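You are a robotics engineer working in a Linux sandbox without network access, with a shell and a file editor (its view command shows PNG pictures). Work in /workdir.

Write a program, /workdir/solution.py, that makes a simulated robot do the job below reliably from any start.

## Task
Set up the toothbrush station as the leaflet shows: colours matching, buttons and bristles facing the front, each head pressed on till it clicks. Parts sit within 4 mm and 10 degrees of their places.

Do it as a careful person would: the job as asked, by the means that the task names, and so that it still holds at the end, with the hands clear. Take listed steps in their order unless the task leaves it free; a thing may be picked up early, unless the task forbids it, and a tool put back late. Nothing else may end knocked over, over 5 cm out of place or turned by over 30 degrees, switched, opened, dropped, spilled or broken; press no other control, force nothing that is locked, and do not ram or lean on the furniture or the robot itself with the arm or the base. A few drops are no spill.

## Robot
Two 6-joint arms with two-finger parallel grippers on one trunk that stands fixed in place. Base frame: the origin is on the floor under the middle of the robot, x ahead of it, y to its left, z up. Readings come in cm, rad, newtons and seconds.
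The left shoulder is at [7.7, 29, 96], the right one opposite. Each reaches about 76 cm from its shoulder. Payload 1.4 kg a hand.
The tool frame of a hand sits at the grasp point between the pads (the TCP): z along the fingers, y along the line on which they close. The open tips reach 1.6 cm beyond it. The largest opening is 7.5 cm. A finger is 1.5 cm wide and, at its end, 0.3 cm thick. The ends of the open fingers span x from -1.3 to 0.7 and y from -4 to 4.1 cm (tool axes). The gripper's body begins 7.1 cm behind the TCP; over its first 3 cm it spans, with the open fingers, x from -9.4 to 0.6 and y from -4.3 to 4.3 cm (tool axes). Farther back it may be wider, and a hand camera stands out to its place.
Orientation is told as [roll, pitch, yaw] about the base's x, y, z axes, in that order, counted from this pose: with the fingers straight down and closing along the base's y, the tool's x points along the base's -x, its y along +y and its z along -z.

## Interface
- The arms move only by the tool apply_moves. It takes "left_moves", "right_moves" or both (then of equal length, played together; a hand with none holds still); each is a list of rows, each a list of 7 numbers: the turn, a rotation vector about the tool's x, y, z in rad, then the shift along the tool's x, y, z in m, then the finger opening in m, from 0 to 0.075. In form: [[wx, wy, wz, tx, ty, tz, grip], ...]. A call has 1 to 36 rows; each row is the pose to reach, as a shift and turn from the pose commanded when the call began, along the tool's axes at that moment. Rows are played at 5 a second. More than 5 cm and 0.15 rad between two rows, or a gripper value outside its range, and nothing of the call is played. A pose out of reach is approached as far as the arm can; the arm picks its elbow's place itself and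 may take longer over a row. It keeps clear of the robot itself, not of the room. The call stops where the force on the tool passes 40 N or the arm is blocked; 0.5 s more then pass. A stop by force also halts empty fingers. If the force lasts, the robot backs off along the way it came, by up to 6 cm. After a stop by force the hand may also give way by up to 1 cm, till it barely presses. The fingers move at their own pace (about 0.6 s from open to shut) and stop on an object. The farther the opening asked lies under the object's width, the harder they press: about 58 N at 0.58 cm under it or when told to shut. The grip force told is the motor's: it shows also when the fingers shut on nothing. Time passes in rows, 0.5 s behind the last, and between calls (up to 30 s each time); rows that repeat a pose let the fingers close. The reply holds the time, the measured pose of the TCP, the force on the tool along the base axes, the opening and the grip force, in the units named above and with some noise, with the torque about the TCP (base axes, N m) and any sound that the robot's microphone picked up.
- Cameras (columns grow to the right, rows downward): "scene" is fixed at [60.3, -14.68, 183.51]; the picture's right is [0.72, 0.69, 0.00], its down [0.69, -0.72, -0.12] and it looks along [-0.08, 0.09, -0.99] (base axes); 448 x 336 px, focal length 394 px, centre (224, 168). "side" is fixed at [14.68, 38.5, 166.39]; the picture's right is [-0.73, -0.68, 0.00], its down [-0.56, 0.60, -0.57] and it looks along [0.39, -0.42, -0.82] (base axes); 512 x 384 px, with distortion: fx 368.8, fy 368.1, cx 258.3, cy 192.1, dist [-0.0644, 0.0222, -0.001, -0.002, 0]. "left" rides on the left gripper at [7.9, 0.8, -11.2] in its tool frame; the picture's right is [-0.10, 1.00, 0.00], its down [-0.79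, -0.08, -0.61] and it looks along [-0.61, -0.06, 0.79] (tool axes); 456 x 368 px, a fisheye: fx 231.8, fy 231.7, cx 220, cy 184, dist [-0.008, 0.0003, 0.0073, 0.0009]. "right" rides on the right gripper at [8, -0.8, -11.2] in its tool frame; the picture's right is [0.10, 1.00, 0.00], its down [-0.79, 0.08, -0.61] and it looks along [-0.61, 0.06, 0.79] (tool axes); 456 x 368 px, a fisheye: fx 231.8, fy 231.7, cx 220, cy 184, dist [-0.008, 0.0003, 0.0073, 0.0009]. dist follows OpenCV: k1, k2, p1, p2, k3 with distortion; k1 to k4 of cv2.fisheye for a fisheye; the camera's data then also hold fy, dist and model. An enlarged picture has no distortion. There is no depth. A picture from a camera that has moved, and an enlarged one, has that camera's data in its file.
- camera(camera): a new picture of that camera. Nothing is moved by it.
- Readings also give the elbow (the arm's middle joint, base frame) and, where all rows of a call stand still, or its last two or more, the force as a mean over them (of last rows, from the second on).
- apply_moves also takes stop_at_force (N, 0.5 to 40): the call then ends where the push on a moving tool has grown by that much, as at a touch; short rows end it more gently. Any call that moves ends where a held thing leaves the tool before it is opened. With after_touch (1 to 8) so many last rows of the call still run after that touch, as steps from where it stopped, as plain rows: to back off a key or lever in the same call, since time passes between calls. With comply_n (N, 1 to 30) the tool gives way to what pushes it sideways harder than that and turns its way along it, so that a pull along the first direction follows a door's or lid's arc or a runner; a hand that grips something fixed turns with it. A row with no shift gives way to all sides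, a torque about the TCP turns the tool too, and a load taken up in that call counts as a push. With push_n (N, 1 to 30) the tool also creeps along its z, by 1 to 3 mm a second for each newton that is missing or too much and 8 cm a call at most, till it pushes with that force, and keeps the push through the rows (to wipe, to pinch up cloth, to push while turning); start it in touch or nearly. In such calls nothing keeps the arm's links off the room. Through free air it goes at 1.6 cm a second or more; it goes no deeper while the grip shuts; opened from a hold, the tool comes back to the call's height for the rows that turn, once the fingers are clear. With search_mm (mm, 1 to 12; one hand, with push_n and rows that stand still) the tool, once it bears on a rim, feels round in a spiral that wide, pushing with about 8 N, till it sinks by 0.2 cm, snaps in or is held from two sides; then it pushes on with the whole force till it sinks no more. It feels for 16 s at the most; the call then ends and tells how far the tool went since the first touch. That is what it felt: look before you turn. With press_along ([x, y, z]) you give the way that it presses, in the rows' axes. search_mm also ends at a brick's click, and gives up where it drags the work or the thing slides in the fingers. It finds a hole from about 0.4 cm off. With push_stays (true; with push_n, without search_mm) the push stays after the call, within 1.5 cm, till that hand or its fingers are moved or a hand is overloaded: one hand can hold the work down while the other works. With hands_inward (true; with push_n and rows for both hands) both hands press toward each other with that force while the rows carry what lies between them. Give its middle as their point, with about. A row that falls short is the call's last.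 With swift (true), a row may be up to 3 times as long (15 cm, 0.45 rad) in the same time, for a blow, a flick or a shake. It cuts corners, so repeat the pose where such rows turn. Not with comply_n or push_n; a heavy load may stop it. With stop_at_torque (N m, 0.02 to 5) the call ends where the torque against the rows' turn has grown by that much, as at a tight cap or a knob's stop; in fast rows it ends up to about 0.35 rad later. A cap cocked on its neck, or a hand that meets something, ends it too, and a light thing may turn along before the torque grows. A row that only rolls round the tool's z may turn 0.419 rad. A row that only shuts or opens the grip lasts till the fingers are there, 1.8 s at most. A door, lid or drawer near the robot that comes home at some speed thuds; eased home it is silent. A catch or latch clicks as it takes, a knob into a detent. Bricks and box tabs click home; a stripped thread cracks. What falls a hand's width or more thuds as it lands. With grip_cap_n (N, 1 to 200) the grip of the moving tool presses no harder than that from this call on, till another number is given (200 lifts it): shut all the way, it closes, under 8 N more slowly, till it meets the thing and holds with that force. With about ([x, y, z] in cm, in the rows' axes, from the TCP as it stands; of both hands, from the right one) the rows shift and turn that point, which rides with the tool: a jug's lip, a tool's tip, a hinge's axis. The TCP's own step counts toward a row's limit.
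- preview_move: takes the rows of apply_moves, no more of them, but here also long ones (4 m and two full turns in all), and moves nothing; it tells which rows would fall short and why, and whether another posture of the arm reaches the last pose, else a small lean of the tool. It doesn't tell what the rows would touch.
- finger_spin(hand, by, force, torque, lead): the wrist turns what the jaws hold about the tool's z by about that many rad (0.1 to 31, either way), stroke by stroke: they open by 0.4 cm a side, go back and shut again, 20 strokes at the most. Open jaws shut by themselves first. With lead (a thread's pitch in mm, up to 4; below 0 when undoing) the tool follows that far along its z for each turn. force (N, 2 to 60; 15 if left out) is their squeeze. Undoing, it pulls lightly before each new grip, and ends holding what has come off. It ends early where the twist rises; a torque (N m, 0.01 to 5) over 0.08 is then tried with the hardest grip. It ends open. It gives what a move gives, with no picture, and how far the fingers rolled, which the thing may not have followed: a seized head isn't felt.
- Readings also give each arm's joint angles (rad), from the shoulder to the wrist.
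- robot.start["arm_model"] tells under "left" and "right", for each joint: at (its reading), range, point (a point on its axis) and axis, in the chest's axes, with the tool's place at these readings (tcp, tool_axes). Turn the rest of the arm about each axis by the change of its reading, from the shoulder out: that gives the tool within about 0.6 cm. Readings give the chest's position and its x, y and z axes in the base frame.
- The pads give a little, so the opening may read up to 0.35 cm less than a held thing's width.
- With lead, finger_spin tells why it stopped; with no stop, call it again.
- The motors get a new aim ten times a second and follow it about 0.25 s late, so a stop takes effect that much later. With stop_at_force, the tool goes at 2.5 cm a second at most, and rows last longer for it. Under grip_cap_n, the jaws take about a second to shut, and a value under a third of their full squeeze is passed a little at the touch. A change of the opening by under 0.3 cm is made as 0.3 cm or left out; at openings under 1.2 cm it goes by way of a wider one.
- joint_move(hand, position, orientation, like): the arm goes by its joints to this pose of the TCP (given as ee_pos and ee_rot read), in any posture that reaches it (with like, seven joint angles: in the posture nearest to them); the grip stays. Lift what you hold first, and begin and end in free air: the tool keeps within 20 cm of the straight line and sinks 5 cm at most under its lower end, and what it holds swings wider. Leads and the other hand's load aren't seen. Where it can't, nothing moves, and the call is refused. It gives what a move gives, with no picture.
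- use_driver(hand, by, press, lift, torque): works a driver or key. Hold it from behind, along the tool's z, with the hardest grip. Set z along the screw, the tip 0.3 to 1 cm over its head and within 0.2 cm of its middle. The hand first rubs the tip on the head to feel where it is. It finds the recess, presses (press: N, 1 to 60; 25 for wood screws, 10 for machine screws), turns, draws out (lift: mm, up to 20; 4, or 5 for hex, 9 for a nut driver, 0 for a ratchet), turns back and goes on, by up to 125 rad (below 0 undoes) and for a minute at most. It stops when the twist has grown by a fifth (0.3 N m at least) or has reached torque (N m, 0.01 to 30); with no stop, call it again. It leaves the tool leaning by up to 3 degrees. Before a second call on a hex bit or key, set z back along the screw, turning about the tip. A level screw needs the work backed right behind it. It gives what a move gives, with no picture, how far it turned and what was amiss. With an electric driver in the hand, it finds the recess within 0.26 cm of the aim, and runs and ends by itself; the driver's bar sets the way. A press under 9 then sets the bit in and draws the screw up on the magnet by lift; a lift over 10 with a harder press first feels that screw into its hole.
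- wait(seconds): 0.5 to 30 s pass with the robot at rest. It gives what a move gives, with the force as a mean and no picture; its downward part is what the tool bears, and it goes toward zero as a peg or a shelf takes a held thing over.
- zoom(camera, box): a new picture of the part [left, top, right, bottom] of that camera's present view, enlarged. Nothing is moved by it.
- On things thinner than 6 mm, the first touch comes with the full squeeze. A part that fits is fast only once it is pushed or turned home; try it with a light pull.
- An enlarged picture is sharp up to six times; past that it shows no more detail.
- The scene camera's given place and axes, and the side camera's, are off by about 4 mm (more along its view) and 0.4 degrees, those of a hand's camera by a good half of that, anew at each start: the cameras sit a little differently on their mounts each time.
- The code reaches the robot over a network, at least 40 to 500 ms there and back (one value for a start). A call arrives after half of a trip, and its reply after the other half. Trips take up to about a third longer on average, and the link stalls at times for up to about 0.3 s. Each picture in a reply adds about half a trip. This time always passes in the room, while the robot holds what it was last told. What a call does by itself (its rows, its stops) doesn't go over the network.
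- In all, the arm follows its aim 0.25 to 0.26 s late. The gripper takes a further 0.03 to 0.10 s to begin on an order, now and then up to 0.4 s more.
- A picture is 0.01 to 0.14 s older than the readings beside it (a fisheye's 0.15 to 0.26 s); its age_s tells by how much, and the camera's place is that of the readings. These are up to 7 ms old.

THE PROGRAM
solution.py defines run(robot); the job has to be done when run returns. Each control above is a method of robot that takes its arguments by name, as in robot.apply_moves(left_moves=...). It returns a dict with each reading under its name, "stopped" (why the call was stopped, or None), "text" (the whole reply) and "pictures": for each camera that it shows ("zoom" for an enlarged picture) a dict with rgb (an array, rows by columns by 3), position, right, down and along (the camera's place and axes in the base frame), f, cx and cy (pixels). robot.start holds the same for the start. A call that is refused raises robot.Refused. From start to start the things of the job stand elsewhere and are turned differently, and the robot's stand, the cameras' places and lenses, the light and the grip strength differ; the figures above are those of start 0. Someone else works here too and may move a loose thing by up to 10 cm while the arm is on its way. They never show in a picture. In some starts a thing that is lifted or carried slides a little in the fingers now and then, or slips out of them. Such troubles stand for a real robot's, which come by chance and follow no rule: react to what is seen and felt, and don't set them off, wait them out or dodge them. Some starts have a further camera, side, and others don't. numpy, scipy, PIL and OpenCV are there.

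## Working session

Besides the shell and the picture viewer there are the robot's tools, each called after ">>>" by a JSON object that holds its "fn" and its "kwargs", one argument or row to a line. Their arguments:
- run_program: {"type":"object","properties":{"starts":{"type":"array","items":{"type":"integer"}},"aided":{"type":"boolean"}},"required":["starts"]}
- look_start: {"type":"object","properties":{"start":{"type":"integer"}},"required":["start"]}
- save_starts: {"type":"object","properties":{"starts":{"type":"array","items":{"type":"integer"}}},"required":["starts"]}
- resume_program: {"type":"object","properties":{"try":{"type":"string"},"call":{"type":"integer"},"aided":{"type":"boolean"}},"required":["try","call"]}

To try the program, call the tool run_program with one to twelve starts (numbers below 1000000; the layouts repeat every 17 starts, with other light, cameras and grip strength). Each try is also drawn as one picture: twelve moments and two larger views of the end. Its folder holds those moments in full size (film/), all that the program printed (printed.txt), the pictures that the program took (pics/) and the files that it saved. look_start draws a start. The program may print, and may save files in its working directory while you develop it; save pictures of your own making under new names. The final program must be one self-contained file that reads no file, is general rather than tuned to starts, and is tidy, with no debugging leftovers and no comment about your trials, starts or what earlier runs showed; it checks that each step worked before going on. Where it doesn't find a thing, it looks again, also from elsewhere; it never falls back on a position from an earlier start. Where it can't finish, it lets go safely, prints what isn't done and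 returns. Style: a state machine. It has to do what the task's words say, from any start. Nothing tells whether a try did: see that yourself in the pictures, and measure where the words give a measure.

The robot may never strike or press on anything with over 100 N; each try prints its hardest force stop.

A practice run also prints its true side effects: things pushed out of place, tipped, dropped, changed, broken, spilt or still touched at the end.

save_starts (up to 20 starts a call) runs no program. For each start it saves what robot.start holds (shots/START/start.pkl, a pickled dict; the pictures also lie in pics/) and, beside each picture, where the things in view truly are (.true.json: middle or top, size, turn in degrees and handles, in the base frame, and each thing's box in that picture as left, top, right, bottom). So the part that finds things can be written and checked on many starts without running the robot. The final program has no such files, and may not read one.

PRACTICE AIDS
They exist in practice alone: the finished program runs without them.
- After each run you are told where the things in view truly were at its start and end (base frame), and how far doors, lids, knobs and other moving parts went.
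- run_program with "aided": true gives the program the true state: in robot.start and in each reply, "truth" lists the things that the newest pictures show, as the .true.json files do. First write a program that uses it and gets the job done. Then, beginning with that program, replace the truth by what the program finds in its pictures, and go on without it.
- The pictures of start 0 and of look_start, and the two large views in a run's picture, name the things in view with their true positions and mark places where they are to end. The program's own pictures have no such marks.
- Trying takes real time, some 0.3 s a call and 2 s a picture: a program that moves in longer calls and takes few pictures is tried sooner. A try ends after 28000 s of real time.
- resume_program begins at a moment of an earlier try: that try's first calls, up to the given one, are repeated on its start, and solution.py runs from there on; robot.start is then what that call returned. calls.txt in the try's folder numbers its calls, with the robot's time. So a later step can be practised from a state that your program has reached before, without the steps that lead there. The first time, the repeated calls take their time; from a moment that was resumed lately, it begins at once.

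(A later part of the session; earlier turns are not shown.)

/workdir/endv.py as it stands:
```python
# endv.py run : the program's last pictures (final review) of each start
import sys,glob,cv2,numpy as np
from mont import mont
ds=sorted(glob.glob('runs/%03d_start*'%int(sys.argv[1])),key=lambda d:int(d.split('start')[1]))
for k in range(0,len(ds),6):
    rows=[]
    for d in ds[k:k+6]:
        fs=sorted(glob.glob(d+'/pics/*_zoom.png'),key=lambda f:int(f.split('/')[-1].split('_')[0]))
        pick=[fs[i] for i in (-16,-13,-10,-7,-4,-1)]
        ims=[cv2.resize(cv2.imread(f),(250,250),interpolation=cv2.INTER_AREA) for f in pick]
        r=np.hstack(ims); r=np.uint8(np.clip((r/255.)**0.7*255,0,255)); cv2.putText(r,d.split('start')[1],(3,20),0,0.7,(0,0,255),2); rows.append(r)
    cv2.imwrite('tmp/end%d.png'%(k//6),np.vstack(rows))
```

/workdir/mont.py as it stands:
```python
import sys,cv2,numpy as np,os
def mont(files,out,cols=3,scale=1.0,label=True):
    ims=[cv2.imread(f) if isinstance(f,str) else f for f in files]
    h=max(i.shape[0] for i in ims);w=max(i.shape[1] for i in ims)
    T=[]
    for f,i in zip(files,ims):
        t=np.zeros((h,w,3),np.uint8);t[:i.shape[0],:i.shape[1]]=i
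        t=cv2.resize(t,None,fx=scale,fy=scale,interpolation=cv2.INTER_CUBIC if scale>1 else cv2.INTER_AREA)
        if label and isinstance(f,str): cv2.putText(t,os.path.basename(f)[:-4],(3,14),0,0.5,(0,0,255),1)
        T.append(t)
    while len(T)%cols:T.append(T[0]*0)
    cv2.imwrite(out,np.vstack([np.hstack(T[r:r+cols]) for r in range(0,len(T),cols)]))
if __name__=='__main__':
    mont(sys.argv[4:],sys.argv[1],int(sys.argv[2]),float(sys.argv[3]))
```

View /workdir/tmp/end0.png

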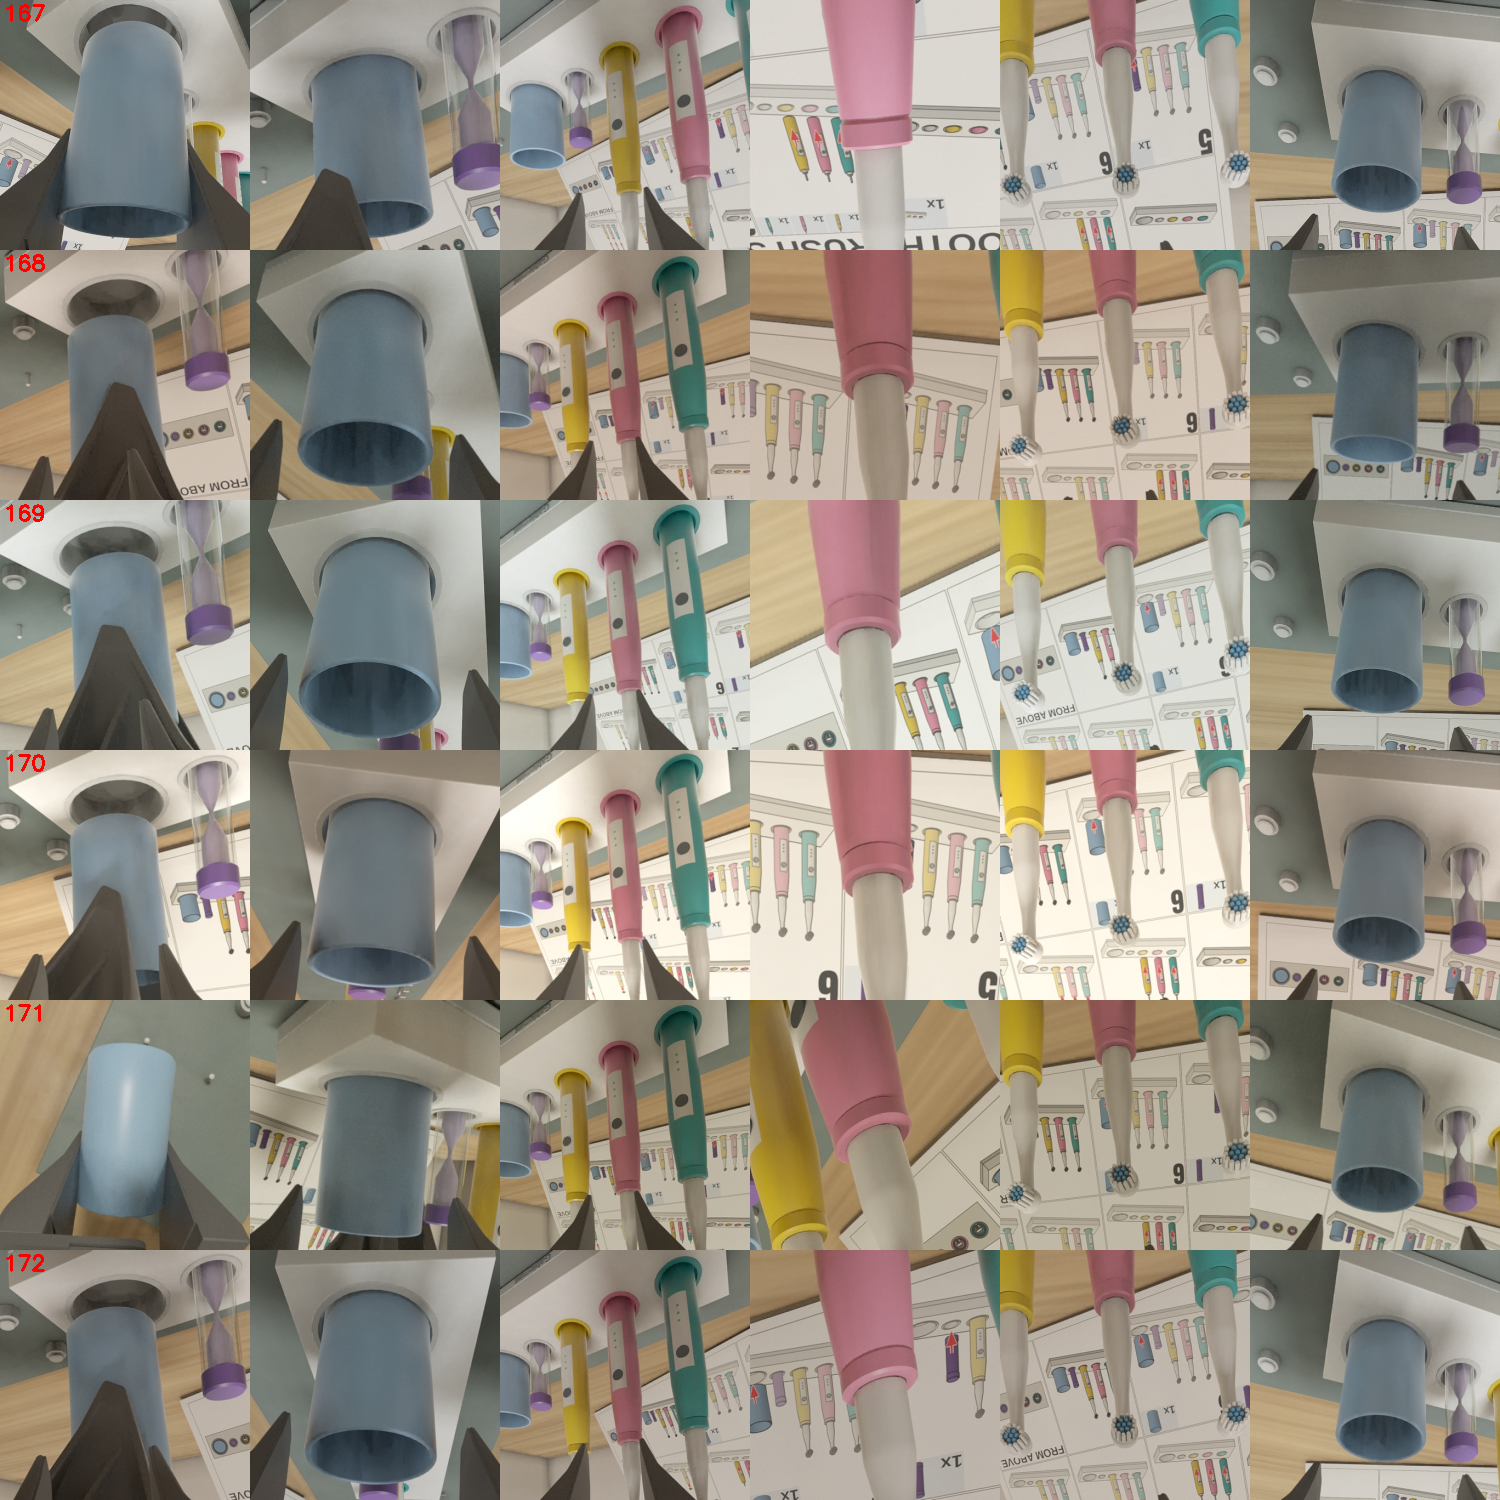

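View /workdir/tmp/end1.png

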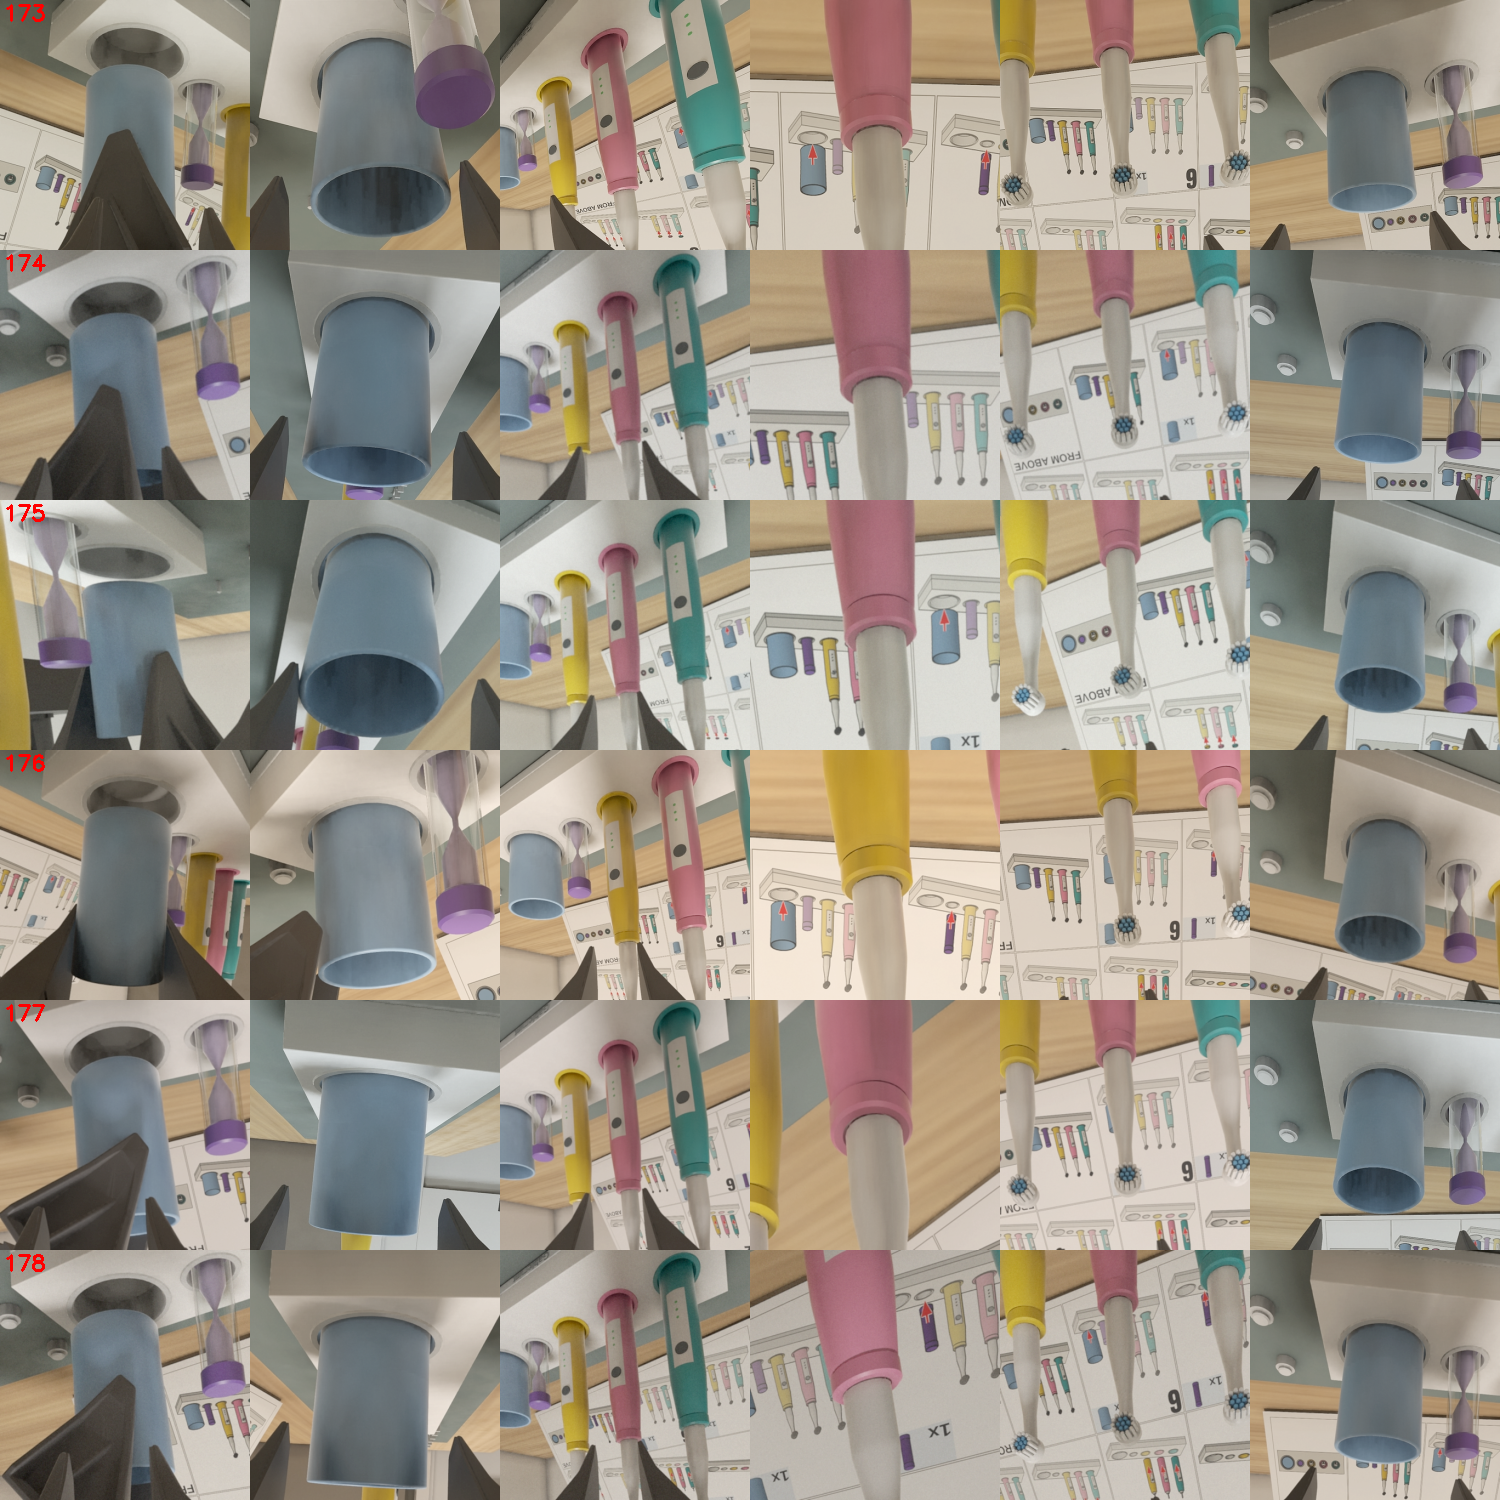

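>>> {"fn": "run_program", "kwargs": {
  "starts": [179,180,181,182,183,184,185,186,187,188,189,190]
}}

```text
start 179: the program ran to its end; ended at 1494 s after 798 calls; force stops 0; side effects: none; picture: runs/047_start179/film.png
truly, at the start (base frame, cm): toothbrush handle middle [48.0, 26.4, 77.0], turned -90.0 degrees; name ring middle [42.0, -19.5, 76.5], turned -90.0 degrees; toothbrush handle middle [48.0, 20.2, 77.0], turned -90.0 degrees; name ring middle [54.0, -19.5, 76.5], turned -90.0 degrees; toothbrush handle middle [48.0, 32.6, 77.0], turned -90.0 degrees; name ring middle [48.0, -19.5, 76.5], turned -90.0 degrees; sand timer middle [60.3, -21.7, 78.3], turned -4.0 degrees; rinsing beaker middle [38.6, -32.1, 79.6], turned 14.0 degrees; brush head middle [53.8, -26.0, 78.9], turned -80.0 degrees; brush head middle [47.8, -26.0, 78.9], turned -98.0 degrees; brush head middle [41.8, -26.0, 78.9], turned -86.0 degrees; bathroom door middle [0.0, 66.9, 99.9], turned to 0.0 degrees (shut 0.0, open 100.0)
truly, at the end (base frame, cm): toothbrush handle middle [47.7, 9.5, 84.3], turned -91.0 degrees; name ring middle [47.7, 9.5, 90.1], turned -128.0 degrees; toothbrush handle middle [47.6, 4.2, 84.3], turned -90.0 degrees; name ring middle [47.6, 4.2, 90.1], turned -39.0 degrees; toothbrush handle middle [47.6, -0.8, 84.3], turned -90.0 degrees; name ring middle [47.6, -0.8, 90.1], turned -95.0 degrees; sand timer middle [47.6, -5.6, 80.5], turned 96.0 degrees; rinsing beaker middle [47.6, -11.1, 80.6], turned 78.0 degrees; brush head middle [47.4, 4.3, 94.2], turned -95.0 degrees; brush head middle [47.5, 9.5, 94.2], turned -90.0 degrees; brush head middle [47.4, -0.8, 94.2], turned -89.0 degrees; bathroom door middle [0.0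, 66.9, 99.9], turned to 0.0 degrees (shut 0.0, open 100.0)
truly, parts that move: bathroom door turns from 0 (shut) to 100 (open) degrees: 0 at the start, 0 to 0 on the way, 0 at the end
Setback: stopped in row 7 (left hand): the held thing left the tool; the commanded pose is now the measured one
Setback: stopped in row 9 (right hand): the held thing left the tool; the commanded pose is now the measured one
The station is set up.

start 180: the program ran to its end; ended at 1080 s after 737 calls; force stops 0; side effects: none; picture: runs/047_start180/film.png
truly, at the start (base frame, cm): toothbrush handle middle [48.0, 31.4, 77.0], turned -90.0 degrees; name ring middle [42.0, -14.5, 76.5], turned -90.0 degrees; toothbrush handle middle [48.0, 25.2, 77.0], turned -90.0 degrees; name ring middle [54.0, -14.5, 76.5], turned -90.0 degrees; toothbrush handle middle [48.0, 37.6, 77.0], turned -90.0 degrees; name ring middle [48.0, -14.5, 76.5], turned -90.0 degrees; sand timer middle [51.1, -26.0, 79.5], turned 61.0 degrees; rinsing beaker middle [33.7, -16.7, 78.4], turned 9.0 degrees; brush head middle [53.8, -21.0, 78.9], turned -80.0 degrees; brush head middle [47.8, -21.0, 78.9], turned -98.0 degrees; brush head middle [41.8, -21.0, 78.9], turned -86.0 degrees; toothbrush station middle [47.0, 4.0, 76.7], turned -90.0 degrees; toothbrush board middle [48.0, 4.0, 75.4], turned -90.0 degrees
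truly, at the end (base frame, cm): toothbrush handle middle [47.7, 14.5, 84.3], turned -92.0 degrees; name ring middle [47.6, 14.5, 90.1], turned -41.0 degrees; toothbrush handle middle [47.7, 9.3, 84.3], turned -90.0 degrees; name ring middle [47.7, 9.3, 90.1], turned -60.0 degrees; toothbrush handle middle [47.6, 4.0, 84.3], turned -91.0 degrees; name ring middle [47.6, 4.0, 90.1], turned -104.0 degrees; sand timer middle [47.6, -0.4, 80.5], turned -160.0 degrees; rinsing beaker middle [47.7, -6.0, 80.6], turned 12.0 degrees; brush head middle [47.4, 9.3, 94.2], turned -90.0 degrees; brush head middle [47.4, 4.0, 94.2], turned -91.0 degrees; brush head middle [47.5, 14.5, 94.2], turned -90.0 degrees; bathroom door middle [0.0, 71.9, 99.9], turned to 0.0 degrees (shut 0.0, open 100.0)
truly, parts that move: bathroom door turns from 0 (shut) to 100 (open) degrees: 0 at the start, 0 to 0 on the way, 0 at the end
Setback: stopped in row 10 (left hand): the held thing left the tool; the commanded pose is now the measured one
The station is set up.

start 181: the program ran to its end; ended at 1068 s after 726 calls; force stops 0; side effects: none; picture: runs/047_start181/film.png
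truly, at the start (base frame, cm): toothbrush handle middle [53.0, 41.4, 77.0], turned -90.0 degrees; name ring middle [47.0, -4.5, 76.5], turned -90.0 degrees; toothbrush handle middle [53.0, 35.2, 77.0], turned -90.0 degrees; name ring middle [59.0, -4.5, 76.5], turned -90.0 degrees; toothbrush handle middle [53.0, 47.6, 77.0], turned -90.0 degrees; name ring middle [53.0, -4.5, 76.5], turned -90.0 degrees; sand timer middle [38.7, -8.3, 75.1], turned -90.0 degrees; rinsing beaker middle [51.4, -16.6, 79.6], turned -103.0 degrees; brush head middle [58.8, -11.0, 78.9], turned -80.0 degrees; brush head middle [52.8, -11.0, 78.9], turned -98.0 degrees; brush head middle [46.8, -11.0, 78.9], turned -86.0 degrees; toothbrush station middle [52.0, 14.0, 76.7], turned -90.0 degrees; toothbrush board middle [53.0, 14.0, 75.4], turned -90.0 degrees
truly, at the end (base frame, cm): toothbrush handle middle [52.6, 24.5, 84.3], turned -91.0 degrees; name ring middle [52.7, 24.5, 90.1], turned -111.0 degrees; toothbrush handle middle [52.6, 19.2, 84.3], turned -90.0 degrees; name ring middle [52.6, 19.2, 90.1], turned -52.0 degrees; toothbrush handle middle [52.6, 14.1, 84.3], turned -92.0 degrees; name ring middle [52.5, 14.1, 90.1], turned -145.0 degrees; sand timer middle [52.6, 9.5, 80.5], turned 117.0 degrees; rinsing beaker middle [52.7, 4.1, 80.6], turned -60.0 degrees; brush head middle [52.4, 14.1, 94.2], turned -90.0 degrees; brush head middle [52.4, 19.2, 94.2], turned -89.0 degrees; brush head middle [52.4, 24.5, 94.2], turned -87.0 degrees
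The station is set up.

start 182: the program ran to its end; ended at 1046 s after 697 calls; force stops 0; side effects: none; picture: runs/047_start182/film.png
truly, at the start (base frame, cm): toothbrush handle middle [48.0, 31.4, 77.0], turned -90.0 degrees; name ring middle [42.0, -14.5, 76.5], turned -90.0 degrees; toothbrush handle middle [48.0, 25.2, 77.0], turned -90.0 degrees; name ring middle [54.0, -14.5, 76.5], turned -90.0 degrees; toothbrush handle middle [48.0, 37.6, 77.0], turned -90.0 degrees; name ring middle [48.0, -14.5, 76.5], turned -90.0 degrees; sand timer middle [33.0, -11.8, 75.1], turned -91.0 degrees; rinsing beaker middle [66.2, -17.2, 76.7], turned -91.0 degrees; brush head middle [53.8, -21.0, 78.9], turned -80.0 degrees; brush head middle [47.8, -21.0, 78.9], turned -98.0 degrees; brush head middle [41.8, -21.0, 78.9], turned -86.0 degrees; toothbrush station middle [47.0, 4.0, 76.7], turned -90.0 degrees; toothbrush board middle [48.0, 4.0, 75.4], turned -90.0 degrees; toothbrush leaflet middle [72.9, 13.5, 87.3], turned -98.0 degrees
truly, at the end (base frame, cm): toothbrush handle middle [47.5, 14.5, 84.3], turned -91.0 degrees; name ring middle [47.5, 14.5, 90.1], turned -145.0 degrees; toothbrush handle middle [47.6, 9.2, 84.3], turned -90.0 degrees; name ring middle [47.6, 9.2, 90.1], turned -53.0 degrees; toothbrush handle middle [47.7, 4.1, 84.3], turned -91.0 degrees; name ring middle [47.7, 4.1, 90.1], turned -40.0 degrees; sand timer middle [47.7, -0.4, 80.5], turned -88.0 degrees; rinsing beaker middle [47.7, -6.0, 80.6], turned -88.0 degrees; brush head middle [47.4, 9.2, 94.2], turned -90.0 degrees; brush head middle [47.5, 4.1, 94.2], turned -91.0 degrees; brush head middle [47.3, 14.5, 94.2], turned -91.0 degrees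; bathroom door middle [0.0, 71.9, 99.9], turned to 0.0 degrees (shut 0.0, open 100.0)
truly, parts that move: bathroom door turns from 0 (shut) to 100 (open) degrees: 0 at the start, 0 to 0 on the way, 0 at the end
The station is set up.

start 183: the program ran to its end; ended at 1257 s after 699 calls; force stops 0; side effects: none; picture: runs/047_start183/film.png
truly, at the start (base frame, cm): toothbrush handle middle [43.0, 36.4, 77.0], turned -90.0 degrees; name ring middle [37.0, -9.5, 76.5], turned -90.0 degrees; toothbrush handle middle [43.0, 30.2, 77.0], turned -90.0 degrees; name ring middle [49.0, -9.5, 76.5], turned -90.0 degrees; toothbrush handle middle [43.0, 42.6, 77.0], turned -90.0 degrees; name ring middle [43.0, -9.5, 76.5], turned -90.0 degrees; sand timer middle [45.1, -25.7, 79.5], turned -46.0 degrees; rinsing beaker middle [34.0, -22.2, 79.6], turned -36.0 degrees; brush head middle [48.8, -16.0, 78.9], turned -80.0 degrees; brush head middle [42.8, -16.0, 78.9], turned -98.0 degrees; brush head middle [36.8, -16.0, 78.9], turned -86.0 degrees; toothbrush station middle [42.0, 9.0, 76.7], turned -90.0 degrees; toothbrush board middle [43.0, 9.0, 75.4], turned -90.0 degrees; toothbrush leaflet middle [67.1, 20.6, 87.3], turned -95.0 degrees
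truly, at the end (base frame, cm): toothbrush handle middle [42.6, 19.5, 84.3], turned -90.0 degrees; name ring middle [42.7, 19.5, 90.1], turned -82.0 degrees; toothbrush handle middle [42.6, 14.3, 84.3], turned -90.0 degrees; name ring middle [42.6, 14.3, 90.1], turned -118.0 degrees; toothbrush handle middle [42.7, 9.1, 84.3], turned -91.0 degrees; name ring middle [42.7, 9.1, 90.1], turned -155.0 degrees; sand timer middle [42.6, 4.6, 80.5], turned 116.0 degrees; rinsing beaker middle [42.6, -1.0, 80.6], turned 47.0 degrees; brush head middle [42.4, 14.3, 94.2], turned -91.0 degrees; brush head middle [42.5, 9.1, 94.2], turned -90.0 degrees; brush head middle [42.4, 19.5, 94.2], turned -90.0 degrees
The station is set up.

start 184: the program ran to its end; ended at 1058 s after 664 calls; force stops 0; side effects: none; picture: runs/047_start184/film.png
truly, at the start (base frame, cm): toothbrush handle middle [48.0, 31.4, 77.0], turned -90.0 degrees; name ring middle [42.0, -14.5, 76.5], turned -90.0 degrees; toothbrush handle middle [48.0, 25.2, 77.0], turned -90.0 degrees; name ring middle [54.0, -14.5, 76.5], turned -90.0 degrees; toothbrush handle middle [48.0, 37.6, 77.0], turned -90.0 degrees; name ring middle [48.0, -14.5, 76.5], turned -90.0 degrees; sand timer middle [55.5, -30.6, 79.5], turned 45.0 degrees; rinsing beaker middle [46.8, -31.1, 79.6], turned -179.0 degrees; brush head middle [53.8, -21.0, 78.9], turned -80.0 degrees; brush head middle [47.8, -21.0, 78.9], turned -98.0 degrees; brush head middle [41.8, -21.0, 78.9], turned -86.0 degrees; toothbrush station middle [47.0, 4.0, 76.7], turned -90.0 degrees; toothbrush board middle [48.0, 4.0, 75.4], turned -90.0 degrees
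truly, at the end (base frame, cm): toothbrush handle middle [47.6, 14.5, 84.3], turned -90.0 degrees; name ring middle [47.6, 14.4, 90.1], turned -143.0 degrees; toothbrush handle middle [47.7, 9.3, 84.3], turned -90.0 degrees; name ring middle [47.7, 9.3, 90.1], turned -61.0 degrees; toothbrush handle middle [47.7, 4.1, 84.3], turned -92.0 degrees; name ring middle [47.7, 4.1, 90.1], turned -36.0 degrees; sand timer middle [47.6, -0.4, 80.5], turned -178.0 degrees; rinsing beaker middle [47.7, -6.0, 80.6], turned -160.0 degrees; brush head middle [47.5, 4.1, 94.2], turned -92.0 degrees; brush head middle [47.5, 9.3, 94.2], turned -89.0 degrees; brush head middle [47.4, 14.5, 94.2], turned -91.0 degrees; bathroom door middle [0.0, 71.9, 99.9], turned to 0.0 degrees (shut 0.0, open 100.0)
truly, parts that move: bathroom door turns from 0 (shut) to 100 (open) degrees: 0 at the start, 0 to 0 on the way, 0 at the end
The station is set up.

start 185: the program ran to its end; ended at 1228 s after 797 calls; force stops 0; side effects: none; picture: runs/047_start185/film.png
truly, at the start (base frame, cm): toothbrush handle middle [53.0, 26.4, 77.0], turned -90.0 degrees; name ring middle [47.0, -19.5, 76.5], turned -90.0 degrees; toothbrush handle middle [53.0, 20.2, 77.0], turned -90.0 degrees; name ring middle [59.0, -19.5, 76.5], turned -90.0 degrees; toothbrush handle middle [53.0, 32.6, 77.0], turned -90.0 degrees; name ring middle [53.0, -19.5, 76.5], turned -90.0 degrees; sand timer middle [49.2, -30.7, 79.5], turned -98.0 degrees; rinsing beaker middle [40.1, -34.1, 78.4], turned 12.0 degrees; brush head middle [58.8, -26.0, 78.9], turned -80.0 degrees; brush head middle [52.8, -26.0, 78.9], turned -98.0 degrees; brush head middle [46.8, -26.0, 78.9],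 turned -86.0 degrees; toothbrush station middle [52.0, -1.0, 76.7], turned -90.0 degrees; toothbrush board middle [53.0, -1.0, 75.4], turned -90.0 degrees
truly, at the end (base frame, cm): toothbrush handle middle [52.6, 9.4, 84.3], turned -90.0 degrees; name ring middle [52.6, 9.4, 90.1], turned -84.0 degrees; toothbrush handle middle [52.6, 4.3, 84.3], turned -92.0 degrees; name ring middle [52.6, 4.3, 90.1], turned -80.0 degrees; toothbrush handle middle [52.6, -1.0, 84.3], turned -90.0 degrees; name ring middle [52.6, -1.0, 90.1], turned -53.0 degrees; sand timer middle [52.7, -5.4, 80.5], turned -69.0 degrees; rinsing beaker middle [52.7, -11.0, 80.6], turned 33.0 degrees; brush head middle [52.4, -1.0, 94.2], turned -92.0 degrees; brush head middle [52.4, 4.3, 94.2], turned -95.0 degrees; brush head middle [52.4, 9.4, 94.2], turned -88.0 degrees; bathroom door middle [5.0, 66.9, 99.9], turned to 0.0 degrees (shut 0.0, open 100.0)
truly, parts that move: bathroom door turns from 0 (shut) to 100 (open) degrees: 0 at the start, 0 to 0 on the way, 0 at the end
The station is set up.

start 186: the program ran to its end; ended at 1071 s after 706 calls; force stops 0; side effects: none; picture: runs/047_start186/film.png
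truly, at the start (base frame, cm): toothbrush handle middle [48.0, 26.4, 77.0], turned -90.0 degrees; name ring middle [42.0, -19.5, 76.5], turned -90.0 degrees; toothbrush handle middle [48.0, 20.2, 77.0], turned -90.0 degrees; name ring middle [54.0, -19.5, 76.5], turned -90.0 degrees; toothbrush handle middle [48.0, 32.6, 77.0], turned -90.0 degrees; name ring middle [48.0, -19.5, 76.5], turned -90.0 degrees; sand timer middle [56.4, -30.2, 79.5], turned 16.0 degrees; rinsing beaker middle [34.9, -30.0, 78.4], turned 74.0 degrees; brush head middle [53.8, -26.0, 78.9], turned -80.0 degrees; brush head middle [47.8, -26.0, 78.9], turned -98.0 degrees; brush head middle [41.8, -26.0, 78.9], turned -86.0 degrees; toothbrush station middle [47.0, -1.0, 76.7], turned -90.0 degrees; toothbrush board middle [48.0, -1.0, 75.4], turned -90.0 degrees
truly, at the end (base frame, cm): toothbrush handle middle [47.5, 9.4, 84.3], turned -90.0 degrees; name ring middle [47.5, 9.5, 90.1], turned -71.0 degrees; toothbrush handle middle [47.7, 4.2, 84.3], turned -90.0 degrees; name ring middle [47.7, 4.3, 90.1], turned -16.0 degrees; toothbrush handle middle [47.6, -1.0, 84.3], turned -90.0 degrees; name ring middle [47.6, -1.0, 90.1], turned -42.0 degrees; sand timer middle [47.6, -5.5, 80.5], turned 100.0 degrees; rinsing beaker middle [47.7, -10.9, 80.6], turned 116.0 degrees; brush head middle [47.4, 4.2, 94.2], turned -92.0 degrees; brush head middle [47.4, -1.0, 94.2], turned -90.0 degrees; brush head middle [47.3, 9.5, 94.2], turned -92.0 degrees; bathroom door middle [0.0, 66.9, 99.9], turned to 0.0 degrees (shut 0.0, open 100.0)
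truly, parts that move: bathroom door turns from 0 (shut) to 100 (open) degrees: 0 at the start, 0 to 0 on the way, 0 at the end
The station is set up.

start 187: the program ran to its end; ended at 1228 s after 751 calls; force stops 0; side effects: none; picture: runs/047_start187/film.png
truly, at the start (base frame, cm): toothbrush handle middle [53.0, 26.4, 77.0], turned -90.0 degrees; name ring middle [47.0, -19.5, 76.5], turned -90.0 degrees; toothbrush handle middle [53.0, 20.2, 77.0], turned -90.0 degrees; name ring middle [59.0, -19.5, 76.5], turned -90.0 degrees; toothbrush handle middle [53.0, 32.6, 77.0], turned -90.0 degrees; name ring middle [53.0, -19.5, 76.5], turned -90.0 degrees; sand timer middle [64.8, -32.9, 78.3], turned -176.0 degrees; rinsing beaker middle [49.3, -31.9, 79.6], turned -19.0 degrees; brush head middle [58.8, -26.0, 78.9], turned -80.0 degrees; brush head middle [52.8, -26.0, 78.9], turned -98.0 degrees; brush head middle [46.8, -26.0, 78.9], turned -86.0 degrees; bathroom door middle [5.0, 66.9, 99.9], turned to 0.0 degrees (shut 0.0, open 100.0)
truly, at the end (base frame, cm): toothbrush handle middle [52.6, 9.6, 84.3], turned -91.0 degrees; name ring middle [52.6, 9.6, 90.1], turned -72.0 degrees; toothbrush handle middle [52.6, 4.2, 84.3], turned -89.0 degrees; name ring middle [52.6, 4.2, 90.1], turned -70.0 degrees; toothbrush handle middle [52.6, -0.8, 84.3], turned -90.0 degrees; name ring middle [52.6, -0.8, 90.1], turned -38.0 degrees; sand timer middle [52.7, -5.5, 80.5], turned -123.0 degrees; rinsing beaker middle [52.6, -11.1, 80.6], turned 32.0 degrees; brush head middle [52.4, -0.8, 94.2], turned -93.0 degrees; brush head middle [52.4, 4.2, 94.2], turned -90.0 degrees; brush head middle [52.4, 9.6, 94.2],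 turned -92.0 degrees; bathroom door middle [5.0, 66.9, 99.9], turned to 0.0 degrees (shut 0.0, open 100.0)
truly, parts that move: bathroom door turns from 0 (shut) to 100 (open) degrees: 0 at the start, 0 to 0 on the way, 0 at the end
Setback: stopped in row 6 (left hand): the held thing left the tool; the commanded pose is now the measured one
The station is set up.

start 188: the program ran to its end; ended at 1201 s after 762 calls; force stops 0; side effects: none; picture: runs/047_start188/film.png
truly, at the start (base frame, cm): toothbrush handle middle [48.0, 36.4, 77.0], turned -90.0 degrees; name ring middle [42.0, -9.5, 76.5], turned -90.0 degrees; toothbrush handle middle [48.0, 30.2, 77.0], turned -90.0 degrees; name ring middle [54.0, -9.5, 76.5], turned -90.0 degrees; toothbrush handle middle [48.0, 42.6, 77.0], turned -90.0 degrees; name ring middle [48.0, -9.5, 76.5], turned -90.0 degrees; sand timer middle [35.4, -26.5, 78.3], turned 125.0 degrees; rinsing beaker middle [65.9, -30.4, 76.7], turned 87.0 degrees; brush head middle [53.8, -16.0, 78.9], turned -80.0 degrees; brush head middle [47.8, -16.0, 78.9], turned -98.0 degrees; brush head middle [41.8, -16.0, 78.9], turned -86.0 degrees; bathroom door middle [0.0, 76.9, 99.9], turned to 0.0 degrees (shut 0.0, open 100.0)
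truly, at the end (base frame, cm): toothbrush handle middle [47.7, 19.5, 84.3], turned -90.0 degrees; name ring middle [47.7, 19.5, 90.1], turned -87.0 degrees; toothbrush handle middle [47.5, 14.3, 84.3], turned -90.0 degrees; name ring middle [47.5, 14.3, 90.1], turned -51.0 degrees; toothbrush handle middle [47.6, 9.0, 84.3], turned -90.0 degrees; name ring middle [47.6, 9.0, 90.1], turned -149.0 degrees; sand timer middle [47.6, 4.5, 80.5], turned -104.0 degrees; rinsing beaker middle [47.6, -1.0, 80.6], turned -175.0 degrees; brush head middle [47.4, 9.1, 94.2], turned -90.0 degrees; brush head middle [47.3, 14.3, 94.2], turned -90.0 degrees; brush head middle [47.5, 19.5, 94.2], turned -91.0 degrees
truly, parts that move: bathroom door turns from 0 (shut) to 100 (open) degrees: 0 at the start, 0 to 0 on the way, 0 at the end
The station is set up.

start 189: the program ran to its end; ended at 1267 s after 768 calls; force stops 0; side effects: none; picture: runs/047_start189/film.png
truly, at the start (base frame, cm): toothbrush handle middle [48.0, 36.4, 77.0], turned -90.0 degrees; name ring middle [42.0, -9.5, 76.5], turned -90.0 degrees; toothbrush handle middle [48.0, 30.2, 77.0], turned -90.0 degrees; name ring middle [54.0, -9.5, 76.5], turned -90.0 degrees; toothbrush handle middle [48.0, 42.6, 77.0], turned -90.0 degrees; name ring middle [48.0, -9.5, 76.5], turned -90.0 degrees; sand timer middle [62.6, -9.9, 75.1], turned 91.0 degrees; rinsing beaker middle [46.9, -24.1, 79.6], turned 69.0 degrees; brush head middle [53.8, -16.0, 78.9], turned -80.0 degrees; brush head middle [47.8, -16.0, 78.9], turned -98.0 degrees; brush head middle [41.8, -16.0, 78.9], turned -86.0 degrees; toothbrush station middle [47.0, 9.0, 76.7], turned -90.0 degrees;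 toothbrush board middle [48.0, 9.0, 75.4], turned -90.0 degrees; toothbrush leaflet middle [76.2, 17.2, 87.3], turned -70.0 degrees
truly, at the end (base frame, cm): toothbrush handle middle [47.6, 19.4, 84.3], turned -91.0 degrees; name ring middle [47.6, 19.5, 90.1], turned -76.0 degrees; toothbrush handle middle [47.7, 14.3, 84.3], turned -88.0 degrees; name ring middle [47.7, 14.3, 90.1], turned -69.0 degrees; toothbrush handle middle [47.7, 9.0, 84.3], turned -92.0 degrees; name ring middle [47.7, 9.0, 90.1], turned -131.0 degrees; sand timer middle [47.6, 4.5, 80.5], turned 174.0 degrees; rinsing beaker middle [47.7, -0.9, 80.6], turned 139.0 degrees; brush head middle [47.4, 9.0, 94.2], turned -92.0 degrees; brush head middle [47.4, 19.4, 94.2], turned -92.0 degrees; brush head middle [47.5, 14.3, 94.2], turned -89.0 degrees; bathroom door middle [0.0, 76.9, 99.9], turned to 0.0 degrees (shut 0.0, open 100.0)
truly, parts that move: bathroom door turns from 0 (shut) to 100 (open) degrees: 0 at the start, 0 to 0 on the way, 0 at the end
The station is set up.

start 190: the program ran to its end; ended at 1052 s after 662 calls; force stops 0; side effects: none; picture: runs/047_start190/film.png
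truly, at the start (base frame, cm): toothbrush handle middle [43.0, 41.4, 77.0], turned -90.0 degrees; name ring middle [37.0, -4.5, 76.5], turned -90.0 degrees; toothbrush handle middle [43.0, 35.2, 77.0], turned -90.0 degrees; name ring middle [49.0, -4.5, 76.5], turned -90.0 degrees; toothbrush handle middle [43.0, 47.6, 77.0], turned -90.0 degrees; name ring middle [43.0, -4.5, 76.5], turned -90.0 degrees; sand timer middle [45.8, -17.1, 79.5], turned 89.0 degrees; rinsing beaker middle [29.4, -19.1, 78.4], turned -91.0 degrees; brush head middle [48.8, -11.0, 78.9], turned -80.0 degrees; brush head middle [42.8, -11.0, 78.9], turned -98.0 degrees; brush head middle [36.8, -11.0, 78.9], turned -86.0 degrees; toothbrush station middle [42.0, 14.0, 76.7], turned -90.0 degrees; toothbrush board middle [43.0, 14.0, 75.4], turned -90.0 degrees
truly, at the end (base frame, cm): toothbrush handle middle [42.7, 24.5, 84.3], turned -91.0 degrees; name ring middle [42.7, 24.5, 90.1], turned -118.0 degrees; toothbrush handle middle [42.7, 19.3, 84.3], turned -90.0 degrees; name ring middle [42.6, 19.3, 90.1], turned -169.0 degrees; toothbrush handle middle [42.6, 14.1, 84.3], turned -89.0 degrees; name ring middle [42.6, 14.1, 90.1], turned -133.0 degrees; sand timer middle [42.6, 9.6, 80.5], turned -132.0 degrees; rinsing beaker middle [42.6, 4.1, 80.6], turned -77.0 degrees; brush head middle [42.4, 14.1, 94.2], turned -92.0 degrees; brush head middle [42.5, 19.3, 94.2], turned -86.0 degrees; brush head middle [42.5, 24.5, 94.2], turned -87.0 degrees; toothbrush station middle [42.0, 14.0, 76.7], turned -90.0 degrees; toothbrush board middle [43.0, 14.0, 75.4], turned -90.0 degrees
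The station is set up.
```

```bash
cd /workdir && python3 endv.py 47; cmp solution.py tmp/final_c.py && echo same; grep -c 'left the tool' runs/04[67]_start*/printed.txt | grep -v ':0'; grep -h Setback runs/04[67]_start*/printed.txt | grep -v 'left the tool'; grep -n '#' solution.py | cut -c1-150; sed -n 1,30p solution.py
```

```text
same
runs/046_start170/printed.txt:1
runs/046_start172/printed.txt:1
runs/046_start175/printed.txt:1
runs/047_start179/printed.txt:2
runs/047_start180/printed.txt:1
runs/047_start187/printed.txt:1
Setback: the timer is not where it was
27:# ------------------------------------------------------------------ geometry
28:# Lengths are in cm. Vectors, rotations and poses may come singly or in arrays.
193:# -------------------------------------------------------------------- shapes
410:# The kit's dimensions. A part's origin is the middle of its foot, its z axis points up when
411:# it stands in its place, and its button or its bristles face its -x. The station's origin is
412:# the middle of its top, and its front faces its -x.
523:# ------------------------------------------------------------------ pictures
525:# hue (degrees), its leeway, and the saturation from which the colour counts at all and fully
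713:# ---------------------------------------------------------------------- arms
720:FOLD = np.array([0, 0, 0, 0.02, 0, 0])  # the camera meets the forearm just before the wrist's end
724:# What the readings may be off by: the arm's foot, the joints' zeros, their sag per N m, the
725:# camera's mount, play in the joints, and a rest that changes slowly with the posture.
735:# A finger in the tool's axes: at each z, the x of its slanted edge and its thickness.
770:        self.venture = 0.0  # how far it may go to the side beyond what is known to be free
935:# --------------------------------------------------------------------- world
939:SLIDES = (1.5, 3.2)  # how far below its place in the fingers a part is also sought
1327:# ------------------------------------------------------------------ planning
1331:RIM = 5.5  # how far the table goes on beyond the sides that the arms keep within
1333:# For each kind of part: the heights on its axis where it may be held, the best of them, and how
1334:# far beyond the TCP its axis then lies.
1343:SPARE, SCANT = 1.2, 0.4  # how much wider than a part the fingers open, as a rule and in a tight place
1359:        # Style 0 holds it deep in the pads. The others use the very tips, which then stay clear
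1360:        # of what it rests on: 1 if it lies, 2 if it is a ring that stands.
1454:    # ---- paths
1492:    # ---- views
1514:    # ---- grasps
1680:# ----------------------------------------------------------------------- rig
1682:# How far a thing may be from where it is thought to be: in the fingers, where it is only guessed,
1683:# where it was seen to rest, and on its seat.
1711:    # ---- moving
1845:    # ---- looking
1894:# ------------------------------------------------------------------ scouting
1896:# Views that take in the table: the point looked at (from the station, y toward the arm's own
1897:# side) and the way the camera looks.
1929:    # ---- the station
1995:    # ---- pictures of the table
2055:    # ---- the room
2079:    # ---- parts
2232:# ------------------------------------------------------------------ handling
2235:PRESS_FORCE, PRESS_LEAD = 32, 8.5  # with a much longer lead the robot takes the arm for blocked
2388:# ---------------------------------------------------------------------- task
2467:    # ---- how things stand
2521:    # ---- finding
2598:    # ---- moving a part
2768:    # ---- ending
"""Sets up the toothbrush station as its leaflet shows: the handles into the sockets of their colours,
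then the rings, the heads, the sand timer and the beaker.

A state machine (Task, at the end) takes one part at a time: it finds, fetches, carries, aligns,
inserts, presses and releases it, and looks whether it sits. Everything is measured by fitting the
outlines of known shapes to pictures from the hands' cameras. One Kalman filter (World) keeps the
poses of all things together with the errors of both arms, and a Planner chooses grasps and paths
that keep clear of what is known. Where no one grasp leads to a part's seat, the part is put down on
the way and taken anew.
"""

import enum
import functools
import itertools

import cv2
import numpy as np
from scipy import ndimage
from scipy.spatial import KDTree
from scipy.spatial.transform import Rotation

EX, EY, EZ = np.eye(3)
FINGERS_DOWN = np.diag([-1.0, 1.0, -1.0])
SKEWS = np.cross(np.eye(3), np.eye(3)[:, None]).reshape(3, 9)


# ------------------------------------------------------------------ geometry
# Lengths are in cm. Vectors, rotations and poses may come singly or in arrays.

def dot(a, b):
```

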